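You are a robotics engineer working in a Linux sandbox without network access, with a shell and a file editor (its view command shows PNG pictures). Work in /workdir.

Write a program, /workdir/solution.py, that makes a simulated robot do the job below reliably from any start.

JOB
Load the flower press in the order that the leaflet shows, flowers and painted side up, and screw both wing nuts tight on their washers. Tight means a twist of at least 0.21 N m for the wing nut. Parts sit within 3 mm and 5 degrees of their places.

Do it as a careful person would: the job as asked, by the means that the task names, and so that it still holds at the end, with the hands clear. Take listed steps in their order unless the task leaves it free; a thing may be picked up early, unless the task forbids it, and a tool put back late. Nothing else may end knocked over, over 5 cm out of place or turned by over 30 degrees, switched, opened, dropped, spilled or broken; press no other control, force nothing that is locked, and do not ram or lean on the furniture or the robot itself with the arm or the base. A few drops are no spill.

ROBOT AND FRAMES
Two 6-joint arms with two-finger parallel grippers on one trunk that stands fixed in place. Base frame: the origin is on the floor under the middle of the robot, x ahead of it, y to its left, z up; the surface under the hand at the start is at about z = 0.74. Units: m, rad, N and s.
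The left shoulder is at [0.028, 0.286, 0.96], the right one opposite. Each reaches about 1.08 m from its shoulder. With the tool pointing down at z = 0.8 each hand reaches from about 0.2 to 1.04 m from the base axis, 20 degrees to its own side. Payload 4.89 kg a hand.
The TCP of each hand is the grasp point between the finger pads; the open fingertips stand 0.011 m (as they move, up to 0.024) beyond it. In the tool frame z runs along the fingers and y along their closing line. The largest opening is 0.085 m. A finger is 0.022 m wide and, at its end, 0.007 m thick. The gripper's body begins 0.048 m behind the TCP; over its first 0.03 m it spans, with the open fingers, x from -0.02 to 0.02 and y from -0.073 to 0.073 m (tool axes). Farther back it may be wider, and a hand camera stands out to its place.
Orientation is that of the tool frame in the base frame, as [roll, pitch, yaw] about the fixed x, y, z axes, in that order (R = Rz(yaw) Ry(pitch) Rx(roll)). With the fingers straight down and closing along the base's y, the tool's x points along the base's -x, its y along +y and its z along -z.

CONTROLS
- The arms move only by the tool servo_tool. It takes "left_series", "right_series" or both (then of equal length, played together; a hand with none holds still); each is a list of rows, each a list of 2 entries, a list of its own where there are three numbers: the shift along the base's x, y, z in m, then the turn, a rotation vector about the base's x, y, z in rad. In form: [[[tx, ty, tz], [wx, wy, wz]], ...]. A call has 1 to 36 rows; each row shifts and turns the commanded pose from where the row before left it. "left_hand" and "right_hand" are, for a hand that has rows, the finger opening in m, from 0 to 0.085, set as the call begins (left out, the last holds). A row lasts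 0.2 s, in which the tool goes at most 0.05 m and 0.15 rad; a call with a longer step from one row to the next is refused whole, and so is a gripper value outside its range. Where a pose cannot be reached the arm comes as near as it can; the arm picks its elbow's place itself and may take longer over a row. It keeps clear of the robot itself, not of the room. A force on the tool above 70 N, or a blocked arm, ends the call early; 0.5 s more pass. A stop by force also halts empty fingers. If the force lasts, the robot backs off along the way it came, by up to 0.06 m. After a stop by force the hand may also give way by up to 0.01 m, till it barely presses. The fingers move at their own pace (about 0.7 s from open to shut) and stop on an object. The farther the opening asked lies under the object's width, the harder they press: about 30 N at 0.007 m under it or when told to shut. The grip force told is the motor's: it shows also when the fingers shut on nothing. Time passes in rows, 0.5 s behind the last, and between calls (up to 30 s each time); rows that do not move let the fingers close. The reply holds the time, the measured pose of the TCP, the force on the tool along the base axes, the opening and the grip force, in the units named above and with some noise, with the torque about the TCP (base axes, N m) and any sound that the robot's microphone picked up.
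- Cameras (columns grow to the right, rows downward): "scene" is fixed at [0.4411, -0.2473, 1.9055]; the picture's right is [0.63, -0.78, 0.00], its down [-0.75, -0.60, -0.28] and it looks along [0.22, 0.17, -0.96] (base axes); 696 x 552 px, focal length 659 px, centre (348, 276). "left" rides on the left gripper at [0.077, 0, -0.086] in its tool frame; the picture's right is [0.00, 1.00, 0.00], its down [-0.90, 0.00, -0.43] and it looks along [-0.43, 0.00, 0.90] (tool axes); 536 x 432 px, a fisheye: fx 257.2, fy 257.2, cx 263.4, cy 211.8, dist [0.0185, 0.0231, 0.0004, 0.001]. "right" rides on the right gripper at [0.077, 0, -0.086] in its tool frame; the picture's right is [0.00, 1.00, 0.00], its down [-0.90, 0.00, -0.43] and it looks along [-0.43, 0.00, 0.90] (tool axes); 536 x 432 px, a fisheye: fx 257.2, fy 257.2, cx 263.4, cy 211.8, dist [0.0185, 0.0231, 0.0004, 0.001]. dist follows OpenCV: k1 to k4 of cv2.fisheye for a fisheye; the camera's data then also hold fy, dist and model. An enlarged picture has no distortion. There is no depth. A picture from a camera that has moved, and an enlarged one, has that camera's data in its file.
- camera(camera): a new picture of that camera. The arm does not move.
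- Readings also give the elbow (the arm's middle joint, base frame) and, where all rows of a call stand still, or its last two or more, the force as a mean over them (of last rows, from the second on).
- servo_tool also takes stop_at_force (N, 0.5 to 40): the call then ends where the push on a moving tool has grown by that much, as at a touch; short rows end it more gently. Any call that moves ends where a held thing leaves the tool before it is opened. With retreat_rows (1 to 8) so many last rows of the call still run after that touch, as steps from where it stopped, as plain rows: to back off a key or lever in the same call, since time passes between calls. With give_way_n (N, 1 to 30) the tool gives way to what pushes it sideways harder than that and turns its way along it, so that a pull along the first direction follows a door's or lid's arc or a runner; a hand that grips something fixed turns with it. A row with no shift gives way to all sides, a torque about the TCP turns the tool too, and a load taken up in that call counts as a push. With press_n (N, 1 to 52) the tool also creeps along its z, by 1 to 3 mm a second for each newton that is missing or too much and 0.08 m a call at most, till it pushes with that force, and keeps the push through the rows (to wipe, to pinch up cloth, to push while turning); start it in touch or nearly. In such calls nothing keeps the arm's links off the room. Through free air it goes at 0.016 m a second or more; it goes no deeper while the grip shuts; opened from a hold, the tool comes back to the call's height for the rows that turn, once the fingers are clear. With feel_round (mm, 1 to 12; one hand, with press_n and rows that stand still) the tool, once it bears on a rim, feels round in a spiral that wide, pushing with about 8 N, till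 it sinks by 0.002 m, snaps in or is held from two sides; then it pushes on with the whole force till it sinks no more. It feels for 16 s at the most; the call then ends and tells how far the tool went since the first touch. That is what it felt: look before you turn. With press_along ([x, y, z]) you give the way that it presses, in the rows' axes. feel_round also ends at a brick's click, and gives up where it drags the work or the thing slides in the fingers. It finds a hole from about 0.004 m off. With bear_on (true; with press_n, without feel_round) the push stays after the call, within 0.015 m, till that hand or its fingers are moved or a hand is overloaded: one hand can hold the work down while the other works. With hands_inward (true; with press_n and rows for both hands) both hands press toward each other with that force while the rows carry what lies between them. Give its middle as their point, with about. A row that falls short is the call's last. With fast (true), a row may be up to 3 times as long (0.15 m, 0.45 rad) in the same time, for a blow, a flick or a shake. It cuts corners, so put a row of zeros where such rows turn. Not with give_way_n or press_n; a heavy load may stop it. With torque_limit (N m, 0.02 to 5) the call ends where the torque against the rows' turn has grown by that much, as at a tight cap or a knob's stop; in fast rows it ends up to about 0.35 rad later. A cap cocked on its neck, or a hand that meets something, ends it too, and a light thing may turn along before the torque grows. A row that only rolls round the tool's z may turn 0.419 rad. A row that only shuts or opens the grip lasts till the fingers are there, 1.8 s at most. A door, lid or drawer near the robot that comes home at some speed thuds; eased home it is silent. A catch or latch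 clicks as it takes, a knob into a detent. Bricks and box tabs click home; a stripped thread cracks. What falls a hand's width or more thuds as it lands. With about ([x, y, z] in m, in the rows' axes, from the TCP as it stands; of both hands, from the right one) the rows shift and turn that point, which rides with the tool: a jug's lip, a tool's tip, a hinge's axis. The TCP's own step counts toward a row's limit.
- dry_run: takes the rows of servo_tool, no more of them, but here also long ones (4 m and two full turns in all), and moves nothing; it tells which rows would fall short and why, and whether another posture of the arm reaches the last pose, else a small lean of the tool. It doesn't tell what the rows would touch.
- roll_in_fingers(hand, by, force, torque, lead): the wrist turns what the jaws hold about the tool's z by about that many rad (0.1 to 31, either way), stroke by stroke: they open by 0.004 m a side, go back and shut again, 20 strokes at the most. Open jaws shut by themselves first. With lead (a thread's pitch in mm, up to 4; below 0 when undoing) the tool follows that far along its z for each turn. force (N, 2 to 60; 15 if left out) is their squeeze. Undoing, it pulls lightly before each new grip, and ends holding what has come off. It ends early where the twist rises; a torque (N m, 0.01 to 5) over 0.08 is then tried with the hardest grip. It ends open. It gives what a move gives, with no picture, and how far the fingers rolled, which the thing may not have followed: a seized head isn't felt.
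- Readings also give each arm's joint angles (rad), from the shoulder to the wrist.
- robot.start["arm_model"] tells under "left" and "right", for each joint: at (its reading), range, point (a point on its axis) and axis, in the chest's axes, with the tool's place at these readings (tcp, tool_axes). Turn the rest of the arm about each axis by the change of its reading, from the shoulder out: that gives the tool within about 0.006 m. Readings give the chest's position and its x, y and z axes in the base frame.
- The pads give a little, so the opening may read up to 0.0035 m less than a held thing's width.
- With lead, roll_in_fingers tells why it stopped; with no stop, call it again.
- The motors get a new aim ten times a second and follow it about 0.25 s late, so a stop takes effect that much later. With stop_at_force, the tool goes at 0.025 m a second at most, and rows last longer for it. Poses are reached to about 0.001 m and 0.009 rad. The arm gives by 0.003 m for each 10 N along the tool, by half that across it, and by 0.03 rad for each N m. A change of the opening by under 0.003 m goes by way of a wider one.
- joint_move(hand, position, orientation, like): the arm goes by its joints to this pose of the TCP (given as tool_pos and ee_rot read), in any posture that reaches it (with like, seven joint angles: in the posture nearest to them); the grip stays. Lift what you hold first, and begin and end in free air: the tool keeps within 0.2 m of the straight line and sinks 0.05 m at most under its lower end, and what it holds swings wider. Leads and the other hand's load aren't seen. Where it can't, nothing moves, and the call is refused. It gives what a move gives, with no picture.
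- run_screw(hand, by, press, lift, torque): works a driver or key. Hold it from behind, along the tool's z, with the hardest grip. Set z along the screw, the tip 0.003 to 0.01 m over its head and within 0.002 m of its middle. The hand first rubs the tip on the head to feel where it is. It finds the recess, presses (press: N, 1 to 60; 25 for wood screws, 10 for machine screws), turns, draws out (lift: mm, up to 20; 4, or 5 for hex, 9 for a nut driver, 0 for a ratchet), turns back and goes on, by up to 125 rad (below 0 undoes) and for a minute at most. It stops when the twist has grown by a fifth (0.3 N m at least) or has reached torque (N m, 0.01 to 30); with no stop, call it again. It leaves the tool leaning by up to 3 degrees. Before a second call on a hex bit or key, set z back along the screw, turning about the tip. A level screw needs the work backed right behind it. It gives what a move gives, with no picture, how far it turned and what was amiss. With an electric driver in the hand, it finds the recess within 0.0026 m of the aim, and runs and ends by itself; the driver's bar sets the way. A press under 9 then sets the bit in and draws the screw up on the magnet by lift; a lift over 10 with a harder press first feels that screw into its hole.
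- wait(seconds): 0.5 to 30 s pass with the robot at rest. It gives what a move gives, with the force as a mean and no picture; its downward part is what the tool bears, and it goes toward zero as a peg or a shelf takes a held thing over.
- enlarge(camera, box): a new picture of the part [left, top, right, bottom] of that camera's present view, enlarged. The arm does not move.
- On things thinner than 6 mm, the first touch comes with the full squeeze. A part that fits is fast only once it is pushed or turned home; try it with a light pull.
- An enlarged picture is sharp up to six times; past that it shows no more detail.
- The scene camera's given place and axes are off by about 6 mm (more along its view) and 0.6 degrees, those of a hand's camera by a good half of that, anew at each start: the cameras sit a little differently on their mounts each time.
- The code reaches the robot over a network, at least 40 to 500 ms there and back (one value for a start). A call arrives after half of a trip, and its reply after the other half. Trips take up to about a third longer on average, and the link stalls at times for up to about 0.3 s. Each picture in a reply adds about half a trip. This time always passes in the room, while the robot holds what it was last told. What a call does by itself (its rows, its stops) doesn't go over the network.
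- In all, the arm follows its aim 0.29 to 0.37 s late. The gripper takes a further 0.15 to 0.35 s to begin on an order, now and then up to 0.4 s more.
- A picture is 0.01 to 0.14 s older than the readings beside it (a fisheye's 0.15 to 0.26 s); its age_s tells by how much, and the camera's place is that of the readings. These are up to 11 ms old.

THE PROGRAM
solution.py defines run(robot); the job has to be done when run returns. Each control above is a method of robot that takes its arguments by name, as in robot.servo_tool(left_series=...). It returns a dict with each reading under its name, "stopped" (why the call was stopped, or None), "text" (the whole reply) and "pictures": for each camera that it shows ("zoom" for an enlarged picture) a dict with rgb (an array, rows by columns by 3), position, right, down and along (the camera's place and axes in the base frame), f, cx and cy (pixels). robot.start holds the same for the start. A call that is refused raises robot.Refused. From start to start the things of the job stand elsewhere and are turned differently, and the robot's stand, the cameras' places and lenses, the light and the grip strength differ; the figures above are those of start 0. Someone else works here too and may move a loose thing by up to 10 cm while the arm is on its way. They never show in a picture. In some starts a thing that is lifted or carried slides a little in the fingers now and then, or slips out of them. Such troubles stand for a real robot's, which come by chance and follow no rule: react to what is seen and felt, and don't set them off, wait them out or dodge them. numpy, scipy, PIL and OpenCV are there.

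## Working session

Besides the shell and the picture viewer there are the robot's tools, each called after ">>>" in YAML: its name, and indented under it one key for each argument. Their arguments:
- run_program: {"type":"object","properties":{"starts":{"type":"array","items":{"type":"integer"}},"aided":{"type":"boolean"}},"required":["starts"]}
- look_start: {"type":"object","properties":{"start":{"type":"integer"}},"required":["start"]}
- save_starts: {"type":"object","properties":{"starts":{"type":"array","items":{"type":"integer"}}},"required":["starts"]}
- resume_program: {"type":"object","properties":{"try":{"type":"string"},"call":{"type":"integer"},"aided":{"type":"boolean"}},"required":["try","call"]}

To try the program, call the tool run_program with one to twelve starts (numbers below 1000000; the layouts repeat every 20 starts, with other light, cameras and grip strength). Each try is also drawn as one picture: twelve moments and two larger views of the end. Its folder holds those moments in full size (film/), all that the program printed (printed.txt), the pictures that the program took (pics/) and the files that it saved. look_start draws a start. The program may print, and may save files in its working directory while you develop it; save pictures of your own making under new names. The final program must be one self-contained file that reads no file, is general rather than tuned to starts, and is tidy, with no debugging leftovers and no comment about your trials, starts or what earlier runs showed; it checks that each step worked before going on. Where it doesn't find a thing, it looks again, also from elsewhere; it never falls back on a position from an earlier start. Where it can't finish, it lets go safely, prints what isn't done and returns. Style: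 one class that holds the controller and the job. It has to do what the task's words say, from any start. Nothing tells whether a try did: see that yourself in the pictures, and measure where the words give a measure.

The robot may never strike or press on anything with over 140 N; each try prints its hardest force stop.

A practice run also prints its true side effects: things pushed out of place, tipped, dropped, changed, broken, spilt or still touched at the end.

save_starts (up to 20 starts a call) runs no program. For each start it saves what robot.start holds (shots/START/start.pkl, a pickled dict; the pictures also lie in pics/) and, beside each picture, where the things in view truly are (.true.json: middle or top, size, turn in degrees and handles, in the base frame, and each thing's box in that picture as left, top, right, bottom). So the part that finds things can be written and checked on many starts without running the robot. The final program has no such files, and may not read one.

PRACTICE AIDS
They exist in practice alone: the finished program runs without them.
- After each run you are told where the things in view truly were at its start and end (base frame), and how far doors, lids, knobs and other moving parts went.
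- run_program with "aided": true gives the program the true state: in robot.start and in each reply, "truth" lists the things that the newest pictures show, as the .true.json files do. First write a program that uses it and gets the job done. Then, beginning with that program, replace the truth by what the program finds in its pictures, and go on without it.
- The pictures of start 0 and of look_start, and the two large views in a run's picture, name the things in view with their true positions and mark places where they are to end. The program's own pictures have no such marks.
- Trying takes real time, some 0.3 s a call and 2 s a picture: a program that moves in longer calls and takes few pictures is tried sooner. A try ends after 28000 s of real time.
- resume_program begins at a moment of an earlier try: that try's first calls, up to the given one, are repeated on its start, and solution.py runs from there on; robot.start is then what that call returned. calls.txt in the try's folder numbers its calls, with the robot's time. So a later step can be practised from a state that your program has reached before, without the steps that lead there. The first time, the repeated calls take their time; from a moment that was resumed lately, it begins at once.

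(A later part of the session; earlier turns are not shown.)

View /workdir/pics/m.png

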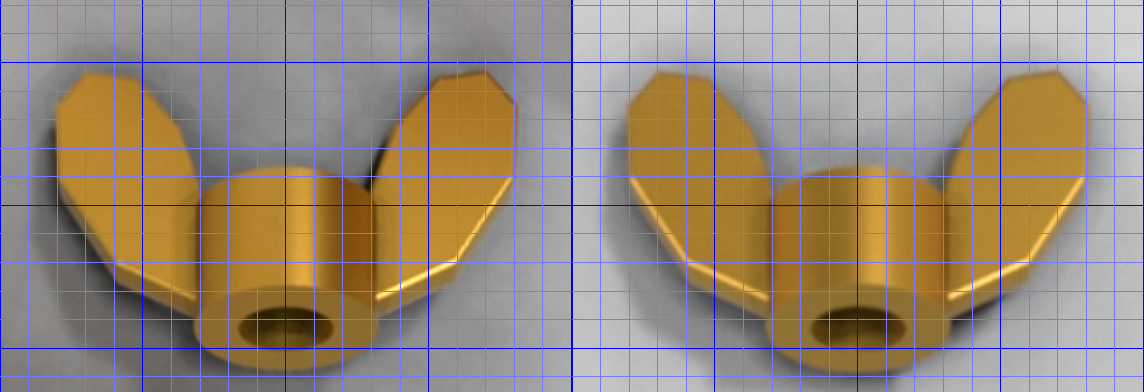

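```bash
cd /workdir; wc dev/main.py; ls dev runs | head -150
```

```text
 1181  6979 57728 dev/main.py
dev:
R.pkl
__pycache__
base.py
build.sh
col.py
e1.py
e2.py
e3.py
e4.py
e5.py
e6.py
e7.py
e8.py
ed.py
hooks.py
index.pkl
lay.py
leaf.py
main.py
main_v1.py
main_v2.py
main_v3.py
main_v4.py
main_v5.py
main_v6.py
mont.py
off.py
show.py
small.pkl
t1.py
t10.py
t11.py
t12.py
t13.py
t14.py
t15.py
t16.py
t17.py
t18.py
t19.py
t2.py
t20.py
t21.py
t22.py
t23.py
t24.py
t25.py
t26.py
t27.py
t3.py
t4.py
t5.py
t6.py
t7.py
t8.py
t9.py
v0.py
x.pkl
x1.py
x2.py
x3.py
x4.py
x5.py
x6.py
x7.py
x8.py
x9.py
xb.pkl

runs:
002_start0
003_start0
004_start0
004_start1
004_start2
005_start0
005_start1
005_start11
005_start18
006_start1
007_start1
008_start1
009_start0
009_start11
009_start13
009_start18
009_start4
009_start8
010_start0
010_start11
010_start12
010_start13
010_start18
010_start4
010_start6
010_start8
011_start0
011_start11
011_start12
011_start13
011_start14
011_start18
011_start3
011_start4
011_start5
011_start7
011_start8
011_start9
012_start12
013_start4
014_start12
015_start4
016_start20
016_start21
016_start22
016_start23
016_start25
016_start26
016_start27
016_start29
016_start30
016_start34
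016_start35
016_start36
018_start100
018_start110
018_start115
018_start116
019_start30
020_start40
020_start41
020_start42
020_start43
020_start44
020_start45
020_start46
020_start50
020_start55
020_start56
020_start57
020_start59
021_start60
021_start61
021_start62
021_start63
021_start64
021_start65
021_start66
021_start67
```

```bash
cd /workdir; sed -n 1,520p dev/main.py
```

```text
"""Load the flower press in the leaflet's order and screw both wing nuts tight."""
import time
from collections import namedtuple
from contextlib import suppress
from itertools import islice, product

import cv2
import numpy as np
from scipy.spatial.transform import Rotation

# Steps 2 to 9 of the leaflet, from the bottom up; washers and wing nuts follow.
LAYERS = ("spacer", "flower blotter", "pink blotter", "spacer",
          "flower blotter", "pink blotter", "spacer", "top board")

# The kit's measures (m). A thing's pose is that of its top face, a nut's that of its hub's top.
TABLE_Z = 0.74
BASE_SIZE = (0.190, 0.090)
BASE_Z = TABLE_Z + 0.016
BASE_BEVEL = 0.0006
BOLT_X = 0.070
BOLT_LENGTH = 0.0445
BOLT_TIP_RADIUS = 0.002
SHEET_SIZE = (0.168, 0.054)
SHEET_HOLE_RADIUS = 0.00375
WASHER_RADIUS = 0.00895
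HUB_RADIUS = 0.00646
BORE_RADIUS = 0.00336
NUT_SIZE = (0.031, 0.003)
WING_WIDTH = 0.0028
WING_CORNERS = ((0.0155, 0.001), (0.0161, 0.00725), (0.0138, 0.00935), (0.0103, 0.0094))
THICKNESS = {"spacer": 0.004, "flower blotter": 0.002, "pink blotter": 0.002, "top board": 0.009,
             "washer": 0.0016, "wing nut": 0.008}
TRAY_REST_Z = TABLE_Z + 0.0215
LOOSE_Z = TABLE_Z + 0.013

WOOD_EDGE = np.array([1.0, 0.0, -1.0])

# Screwing: the twist aimed at (N m), the push that keeps the base from turning along (N), the headings
# between which the wrist strokes, and the openings at which the fingers drive the wings and pass round them.
TWIST = 0.36
HOLD_DOWN = 22
STROKE_START, STROKE_END = 1.75, -1.65
SLOT, ROUND_WINGS = 0.0045, 0.044

SIDE = {"left": 1, "right": -1}
REACH = 0.895
FARTHEST, FAR_SIDE = 0.86, 0.46
TRAVEL_Z = 0.845
ARM_GIVE = 0.0003
STILL = [[0.0, 0.0, 0.0], [0.0, 0.0, 0.0]]
FINGERS_DOWN = np.diag([-1.0, 1, -1, 1])
FIXED = 1e-6
ALL_YAWS = np.radians(np.arange(-90, 90, 3))

Edges = namedtuple("Edges", "points part pixels across found")


class Setback(Exception):
    """A step did not go as it should and has to be started afresh."""


# ---------------------------------------------------------------- geometry

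def frame(position=(0, 0, 0), yaw=0.0):
    return nudge(np.r_[position, 0, 0, yaw])


def nudge(step):
    """The pose given by a shift and a rotation vector."""
    pose = np.eye(4)
    pose[:3, :3] = cv2.Rodrigues(np.array(step[3:6], float))[0]
    pose[:3, 3] = step[:3]
    return pose


def tipping(roll=0.0, pitch=0.0):
    return nudge((0, 0, 0, roll, pitch, 0))


def tool_frame(position, yaw=0.0):
    """Fingers down, closing across the heading yaw, the camera behind them."""
    return frame(position, yaw) @ FINGERS_DOWN


def eye_over(point, tool_z, yaw=0.0):
    """The tool pose at that height that puts the camera straight over a point."""
    return tool_frame((point[0] + 0.077 * np.cos(yaw), point[1] + 0.077 * np.sin(yaw), tool_z), yaw)


def step_between(start, end):
    """Shift and rotation vector, in base axes, that lead from one pose to another."""
    turn = Rotation.from_matrix(end[:3, :3] @ start[:3, :3].T).as_rotvec()
    return np.r_[end[:3, 3] - start[:3, 3], turn]


def shifted(pose, shift):
    return frame(shift) @ pose


def at_height(pose, z):
    return shifted(pose, (0, 0, z - pose[2, 3]))


def apply(pose, points):
    return np.asarray(points) @ pose[:3, :3].T + pose[:3, 3]


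def inverse(pose):
    return np.linalg.inv(pose)


def distance(one, other):
    return np.linalg.norm(one[:3, 3] - other[:3, 3])


def yaw_of(pose):
    return np.arctan2(pose[1, 0], pose[0, 0])


def heading_of(tool):
    return yaw_of(-tool)


def tilt_of(pose):
    return np.arccos(min(1.0, abs(pose[2, 2])))


def facing(pose, yaw):
    """A symmetric thing's pose, turned half round if it then points nearer to yaw."""
    return pose if np.cos(yaw_of(pose) - yaw) >= 0 else pose @ frame(yaw=np.pi)


def fingertip(opening):
    """How far the fingertips stand beyond the TCP."""
    return np.interp(opening, [0.018, 0.032, 0.054, 0.068, 0.085], [0.0243, 0.0232, 0.0201, 0.0166, 0.011])


def rows_through(poses, pace):
    """Rows that lead from pose to pose in straight lines, by at most pace (m) each."""
    rows = []
    for start, end in zip(poses, poses[1:]):
        step = step_between(start, end)
        count = int(np.ceil(max(1, np.linalg.norm(step[:3]) / pace, np.linalg.norm(step[3:]) / 0.14)))
        rows += [(step / count).reshape(2, 3).tolist()] * count
    return rows


def rising_row(rise):
    return [[[0.0, 0.0, float(rise)], [0.0, 0.0, 0.0]]]


def rolling_rows(angle, pace):
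    count = int(np.ceil(max(1, abs(angle) / pace)))
    return [[[0.0, 0.0, 0.0], [0.0, 0.0, float(angle / count)]]] * count


# ---------------------------------------------------------------- pictures

def project(view, points, camera=None):
    """Pixels at which a view shows points of the base frame."""
    camera = view["camera"] if camera is None else camera
    x, y, z = np.moveaxis((np.asarray(points) - camera[:3, 3]) @ camera[:3, :3], -1, 0)
    if view["dist"] is None:
        scale = 1 / np.maximum(z, 1e-6)
    else:
        radius = np.hypot(x, y)
        angle = np.arctan2(radius, z)
        scale = angle * np.polyval(np.r_[view["dist"][::-1], 1], angle ** 2) / np.maximum(radius, 1e-12)
    return np.stack([x * scale, y * scale], -1) * view["focal"] + view["centre"]


def sample(image, pixels):
    pixels = np.asarray(pixels, np.float32)
    return cv2.remap(image, pixels[..., 0], pixels[..., 1], cv2.INTER_LINEAR)


def covered(view, pose, size=SHEET_SIZE):
    """The view with one more rectangle that hides what lies behind it."""
    return dict(view, covers=view["covers"] + [(pose, size)])


def in_sight(view, points, margin=3):
    """Which points lie in the picture, behind neither the gripper nor a cover."""
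    pixels = project(view, points)
    height, width = view["image"].shape[:2]
    clear = np.all((pixels > margin) & (pixels < np.array([width, height]) - 1 - margin), -1)
    if view["dist"] is not None:
        clear &= np.linalg.norm(pixels - view["centre"], axis=-1) < 0.535 * width
    to_tool = inverse(view["tool"])
    eye = apply(to_tool, view["camera"][:3, 3])
    ray = apply(to_tool, points) - eye
    spare = 0.55 / view["focal"][0]
    for x in (0.011 + spare, 0.0, -0.011 - spare):
        share = (x - eye[0]) / np.minimum(ray[..., 0], -1e-9)
        y, z = np.abs(eye[1] + share * ray[..., 1]), eye[2] + share * ray[..., 2]
        finger = (z < fingertip(view["opening"]) + spare) & (y > view["opening"] / 2 - spare) & (y < 0.08)
        clear &= ~((share < 1) & (finger | (z < -0.052)))
    for pose, size in view["covers"]:
        eye = apply(inverse(pose), view["camera"][:3, 3])
        ray = apply(inverse(pose), points) - eye
        hit = eye[:2] - ray[..., :2] * (eye[2] / np.minimum(ray[..., 2:], -1e-9))
        clear &= np.any(np.abs(hit) > np.array(size) / 2 + 0.0008, -1)
    return clear


def tones(rgb):
    """Lightness, redness and yellowness of each pixel; the grey table has none of the last two."""
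    logs = np.log(rgb + 6)
    return logs.mean(-1), logs[..., 0] - logs[..., 1], logs[..., 1] - logs[..., 2]


def grey_gains(rgb):
    """The gains that make a picture's table a mid grey: the commonest hue, cooler ones preferred to wood."""
    height, width = rgb.shape[:2]
    part = rgb[:height * 3 // 5, width // 5:-width // 5].astype(np.float32)
    light, red, yellow = tones(part)
    bright = light > 4.3
    hues = np.linspace(-0.3, 0.3, 61)
    counts = np.histogram2d(red[bright], yellow[bright], [np.r_[hues - 0.005, 0.305]] * 2)[0]
    counts = cv2.GaussianBlur(counts, (0, 0), 1.5) * np.exp(-(hues[:, None] + hues) / 0.2)
    row, column = np.unravel_index(counts.argmax(), counts.shape)
    grey = bright & (np.hypot(red - hues[row], yellow - hues[column]) < 0.06)
    return (145 / np.median(part[grey], axis=0)).astype(np.float32)


def exposure(rgb):
    """How much brighter than usual the grey in a picture is."""
    light, red, yellow = tones(rgb[::3, ::3])
    grey = (np.abs(red) < 0.1) & (np.abs(yellow) < 0.1) & (light > 4.4)
    return np.exp(np.median(light[grey])) / 156 if grey.mean() > 0.1 else 1.0


def likeness(rgb, kind):
    """How much each pixel looks like the top of that kind of thing, from 0 to 1."""
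    light, red, yellow = tones(rgb)
    if kind == "spacer":
        return np.exp(-(red - 0.31) ** 2 / (2 * 0.07 ** 2) - (yellow - 0.36) ** 2 / (2 * 0.13 ** 2))
    if kind == "pink blotter":
        return np.clip((red - 0.08) / 0.08, 0, 1) * np.clip((0.05 - yellow) / 0.08, 0, 1) * (yellow > -0.35)
    if kind == "base":
        return np.clip((red - 0.1) / 0.1, 0, 1) * np.clip((yellow - 0.08) / 0.1, 0, 1)
    if kind == "top board":
        return np.clip(-7.4 * red - 0.4, 0, 1) * (yellow > 0.05)
    if kind == "wing nut":
        return np.clip((yellow - 0.6 * np.abs(red)) / 0.5, 0, 1) * (red > -0.05) * (light > 3.3)
    grey = np.exp(-(red ** 2 + yellow ** 2) / (2 * 0.1 ** 2))
    if kind == "flower blotter":
        petal = ((yellow < -0.25) | (yellow > 0.8)) & (light > 4)
        return np.maximum(grey * np.clip((light - 4.9) / 0.35, 0, 1), petal)
    return grey


def plan_view(view, near, reach, pixel):
    """A level square round near, as if seen from straight above: its places, their colours and which of them show."""
    half = round(reach / pixel)
    steps = np.arange(-half, half + 1) * pixel
    places = np.stack(np.broadcast_arrays(steps[None, :], steps[:, None], 0.0), -1) + near
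    rgb = sample(view["image"], project(view, places))
    return places, rgb, in_sight(view, places) & (rgb.max(-1) > 30)


def peaks(scores, yaws, places, radius, size, least):
    """The poses and scores of a plan view's best places within a radius, each clear of those before it."""
    middle = places[len(places) // 2, len(places) // 2]
    scores[(np.linalg.norm(places - middle, axis=-1) > radius) | (places[..., 0] > FARTHEST)] = 0
    while scores.max() > least:
        _, peak, _, (column, row) = cv2.minMaxLoc(scores)
        pose = frame(places[row, column], yaws[row, column])
        yield pose, peak
        scores[np.all(np.abs(apply(inverse(pose), places)[..., :2]) < np.add(size, 0.01) * 0.7, -1)] = 0


def find_rings(view, kind, near, radius, pixel, least):
    """Washers or nuts round near, by their round rim and bore and by their colour, the clearest first."""
    def mean(layer, weights, phases=1):
        return cv2.filter2D(layer.astype(np.float32), -1, (weights * phases / weights.sum()).astype(np.float32))

    rim, faint, telling = (WASHER_RADIUS, 0.03, 0.3) if kind == "washer" else (HUB_RADIUS, 0.08, 1.0)
    places, rgb, seen = plan_view(view, near, radius + 0.02, pixel)
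    logs = np.log(rgb + 20)
    slopes = (cv2.Sobel(logs, -1, 1, 0) + 1j * cv2.Sobel(logs, -1, 0, 1)) / (8000 * pixel)
    lines = seen * (slopes ** 2).sum(-1) / ((np.abs(slopes) ** 2).sum(-1) + faint ** 2)
    steps = np.arange(-round(0.02 / pixel), round(0.02 / pixel) + 1) * pixel
    out, angle = np.hypot(steps[None, :], steps[:, None]), np.arctan2(steps[:, None], steps[None, :])
    colour = telling * np.where(seen, likeness(rgb, kind), 1)
    scores = mean(colour, out < rim) - mean(colour, (out > rim + 0.003) & (out < 0.02))
    for share, edge, blur in ((0.65, rim, 0.0012), (0.35, BORE_RADIUS, 0.0008)):
        ring = np.exp(-0.5 * ((out - edge) / blur) ** 2)
        scores += share * (mean(lines.real, ring, np.cos(2 * angle)) + mean(lines.imag, ring, np.sin(2 * angle)))
    return peaks(scores * (mean(seen, out < rim + 0.003) > 0.8), 0 * scores, places, radius, (0.018, 0.018), least)


def find_rectangles(view, kind, size, near, radius, yaws, pixel, least):
    """Level rectangles round near that stand out in their kind's colour, the clearest first.

    Of the base only the margin counts that the stack leaves free, and it has the table round it.
    """
    def box_sum(layers, size):
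        box = tuple(2 * round(side / pixel / 2 - 0.5) + 1 for side in size)
        return cv2.boxFilter(layers, -1, box, normalize=False), np.prod(box)

    places, rgb, seen = plan_view(view, near, radius + 0.6 * size[0] + 0.01, pixel)
    half = len(places) // 2
    inside = likeness(rgb, kind)
    around = 1 - likeness(rgb, "table") if kind == "base" else inside
    layers = np.dstack([inside * seen, seen, around * seen]).astype(np.float32)
    best, best_yaw = np.zeros(seen.shape, np.float32), np.zeros(seen.shape)
    for yaw in yaws:
        turn = cv2.getRotationMatrix2D((half, half), np.degrees(yaw), 1)
        turned = cv2.warpAffine(layers, turn, seen.shape)
        inner, inner_area = box_sum(turned, size)
        ring, ring_area = box_sum(turned, np.add(size, 0.016))
        ring, ring_area = ring - inner, ring_area - inner_area
        if kind == "base":
            stack, stack_area = box_sum(turned, SHEET_SIZE)
            inner, inner_area = inner - stack, inner_area - stack_area
        contrast = (inner[..., 0] / np.maximum(inner[..., 1], 0.8 * inner_area)
                    - ring[..., 2] / np.maximum(ring[..., 1], 1)) * (ring[..., 1] > 0.5 * ring_area)
        contrast = cv2.warpAffine(contrast.astype(np.float32), turn, seen.shape,
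                                  flags=cv2.INTER_LINEAR | cv2.WARP_INVERSE_MAP)
        best_yaw[contrast > best] = yaw
        best = np.maximum(best, contrast)
    return peaks(best, best_yaw, places, radius, size, least)


# ---------------------------------------------------------------- outlines
# An outline is a list of parts for a given eye; a part holds points with their
# outward and lengthwise directions.

def rectangle_sides(size, z=0.0):
    sides = []
    for sign in (-1, 1):
        sides.append([(x, sign * size[1] / 2, z, 0, sign, 0, 1, 0, 0)
                      for x in np.linspace(-1, 1, 41) * (size[0] / 2 - 0.006)])
        sides.append([(sign * size[0] / 2, y, z, sign, 0, 0, 0, 1, 0)
                      for y in np.linspace(-1, 1, 21) * (size[1] / 2 - 0.006)])
    return [np.reshape(side, (-1, 3, 3)) for side in sides]


def circle(radius, count, centre=(0, 0, 0), hole=False):
    angle = (np.arange(count) + 0.5) * 2 * np.pi / count
    out = np.c_[np.cos(angle), np.sin(angle), 0 * angle]
    return np.stack([centre + radius * out, -out if hole else out, np.cross([0, 0, 1], out)], 1)


def faces(part, eye):
    """Where the wall under an edge is turned to the eye."""
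    return np.sum((eye - part[:, 0]) * part[:, 1], -1) > 0


def base_outline(eye):
    return [side[~faces(side, eye)] for side in rectangle_sides(np.array(BASE_SIZE) - BASE_BEVEL, -BASE_BEVEL)]


def sheet_outline(kind):
    """Sides and holes. A blotter's wall has the colour of its top, so there the lower edge shows."""
    def outline(eye):
        parts = rectangle_sides(SHEET_SIZE) + [circle(SHEET_HOLE_RADIUS, 16, (x, 0, 0), hole=True)
                                               for x in (-BOLT_X, BOLT_X)]
        for part in parts:
            part[faces(part, eye), 0, 2] = -THICKNESS[kind] * ("blotter" in kind)
        return parts
    return outline


def bolt_outline(eye):
    return np.split(circle(BOLT_TIP_RADIUS, 32), 4)


def washer_outline(eye):
    parts = []
    for top in (circle(WASHER_RADIUS, 64), circle(BORE_RADIUS, 32, hole=True)):
        top[faces(top, eye), 0, 2] = -THICKNESS["washer"]
        parts += [top[top[:, 0, 0] < 0], top[top[:, 0, 0] > 0]]
    return parts


def nut_outline(eye):
    """From above: the hub's rim to both sides of the wings, the bore and the wings' flanks."""
    rim = circle(HUB_RADIUS, 48)
    flanks = [(end * x, side * WING_WIDTH / 2, 0.007, 0, side, 0, 1, 0, 0)
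              for end, side, x in product((-1, 1), (-1, 1), np.linspace(0.009, 0.0145, 5))]
    return [rim[rim[:, 0, 1] > 0.0025], rim[rim[:, 0, 1] < -0.0025],
            circle(BORE_RADIUS, 24, hole=True), np.reshape(flanks, (-1, 3, 3))]


def held_nut_outline(eye):
    """What shows between shut fingers: the corners of both wings and the hub's foot."""
    def corners(end, chosen):
        return np.reshape([(end * x, y, z, end, 0, 0, 0, 1, 0)
                           for x, z in chosen for y in (-0.0005, 0, 0.0005)], (-1, 3, 3))
    foot = circle(HUB_RADIUS, 64, (0, 0, -THICKNESS["wing nut"]))
    return [corners(-1, WING_CORNERS[:3]), corners(1, WING_CORNERS[2:]),
            foot[(foot[:, 0, 0] < -0.003) & (np.abs(foot[:, 0, 1]) > 0.0022)]]


# ---------------------------------------------------------------- edge fitting

def find_edges(view, outline, pose, reach, falling=None):
    """Look across an outline for the picture's edges, reach pixels to either side.

    With falling, only edges count where that mix of colours drops outward.
    Returns None if too little of the outline is in sight.
    """
    parts = outline(apply(inverse(pose), view["camera"][:3, 3]))
    edge, part = np.concatenate(parts), np.repeat(np.arange(len(parts)), [len(part) for part in parts])
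    shown = in_sight(view, apply(pose, edge[:, 0]), reach + 3)
    edge, part = edge[shown], part[shown]
    if len(edge) < 12:
        return None
    pixels = project(view, apply(pose, edge[:, 0]))
    outward, along = (project(view, apply(pose, edge[:, 0] + 1e-4 * edge[:, k])) - pixels for k in (1, 2))
    along /= np.linalg.norm(along, axis=1, keepdims=True)
    across = along[:, ::-1] * [1, -1]
    across *= np.where(np.sum(across * outward, 1, keepdims=True) < 0, -1, 1)
    steps = np.arange(-reach - 1.5, reach + 1.6, 0.5)
    lines = pixels[:, None] + across[:, None] * steps[:, None]
    profile = sum(sample(view["smooth"], lines + k * along[:, None]) for k in (-1.2, 0, 1.2)) / 3
    slope, steps = profile[:, 4:] - profile[:, :-4], steps[3:-3]
    strength = np.linalg.norm(slope, axis=2) if falling is None else np.maximum(-slope @ falling, 0)
    before, here, after = strength[:, :-2], strength[:, 1:-1], strength[:, 2:]
    merit = np.sqrt(here) * (here >= before) * (here > after) * np.exp(-0.5 * (steps / reach) ** 2)
    pick = np.arange(len(edge)), np.argmax(merit, 1)
    bend = np.minimum(before[pick] - 2 * here[pick] + after[pick], -1e-6)
    offset = steps[pick[1]] + 0.25 * (before[pick] - after[pick]) / bend
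    return Edges(edge[:, 0], part, pixels + across * offset[:, None], across, (merit[pick] > 0) & (here[pick] > 6))


def edge_misses(view, edges, pose, camera=None):
    """How many pixels the outline at a pose lies beside each edge that was found."""
    beside = project(view, apply(pose, edges.points), camera) - edges.pixels
    return np.sum(beside * edges.across, 1)[edges.found]


def robust_solve(misses, spread, scale, start=0.0):
    """The step that makes misses small, outliers aside, each part kept to about its spread."""
    spread = np.asarray(spread, float)
    step = start / spread
    for _ in range(5):
        miss = misses(step * spread)
        slopes = np.stack([(misses((step + 1e-3 * unit) * spread) - miss) / 1e-3
                           for unit in np.eye(len(step))], 1)
        weighted = slopes.T / (scale ** 2 + miss ** 2)
        step -= np.linalg.solve(weighted @ slopes + np.eye(len(step)), weighted @ miss + step)
    return step * spread


def fit_outline(view, outline, start, spread, reaches, falling=None, parts=3):
    """Move a pose till its outline lies on the picture's edges.

    Returns the pose and its support: the mean share that lies on edges, over the parts in sight,
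    of which there should be at least so many.
    """
    pose, step = start, np.zeros(6)
    for reach in reaches:
        edges = find_edges(view, outline, pose, reach, falling)
        if edges is None or edges.found.sum() < 12:
            return start, 0.0
        step = robust_solve(lambda step: edge_misses(view, edges, start @ nudge(step)), spread, reach / 5, step)
        pose = start @ nudge(step)
    on_edge = np.abs(edge_misses(view, edges, pose)) < (0.7 if view["dist"] is not None else 1.2)
    counts = np.bincount(edges.part)
    shares = np.bincount(edges.part[edges.found], on_edge, len(counts))[counts >= 6] / counts[counts >= 6]
    return pose, shares.sum() / max(len(shares), parts)


def best_fit(view, outline, starts, spread, reaches, parts=3):
    """The best supported of the fits from several starts; a later one has to be clearly better."""
    best = (starts[0], 0.0)
    for start in starts:
        fit = fit_outline(view, outline, start, spread, reaches, parts=parts)
        if fit[1] > best[1] + 0.06:
            best = fit
        if best[1] > 0.82:
            break
    return best


def tipped(view, pose):
    """Poses of a sheet that look much like this level one: lower or higher, and aslant."""
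    ray = pose[:3, 3] - view["camera"][:3, 3]
    slants = product((0, -0.3, 0.3, -0.65, 0.65), (0, -0.12, 0.12, -0.28, 0.28), (0, -0.008, -0.018, 0.012, 0.025))
    return [shifted(pose, ray * rise / ray[2]) @ tipping(roll, pitch) for roll, pitch, rise in slants]


def slid(pose, shifts, sinks, pitches):
    """Poses that a held thing may have slid to, the nearest first."""
    slides = sorted(product(shifts, sinks, pitches), key=lambda s: abs(s[0]) + abs(s[1]) + 0.03 * abs(s[2]))
    return [pose @ nudge((x, 0, -z, 0, pitch, 0)) for x, z, pitch in slides]


class FlowerPress:
    """The controller and the job. One hand works at a time while the other waits aside."""

    def __init__(self, robot):
        self.robot = robot
        self.state = robot.start
        self.hand = "left"
        self.mount = {hand: np.eye(4) for hand in SIDE}
        self.balance = {hand: grey_gains(robot.start["pictures"][hand]["rgb"]) for hand in SIDE}
        self.base = None
        self.stack = 0.0
        self.held = None
        self.source = None
        self.trail = None
        self.fumbles = 0

    def note(self, *words):
        pass

    # ------------------------------------------------------------ moving

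    def reading(self, name):
        return self.state[f"{self.hand}_{name}"]

    def tool(self):
        pose = frame(self.reading("tool_pos"))
        pose[:3, :3] = Rotation.from_euler("xyz", self.reading("ee_rot")).as_matrix()
        return pose
```

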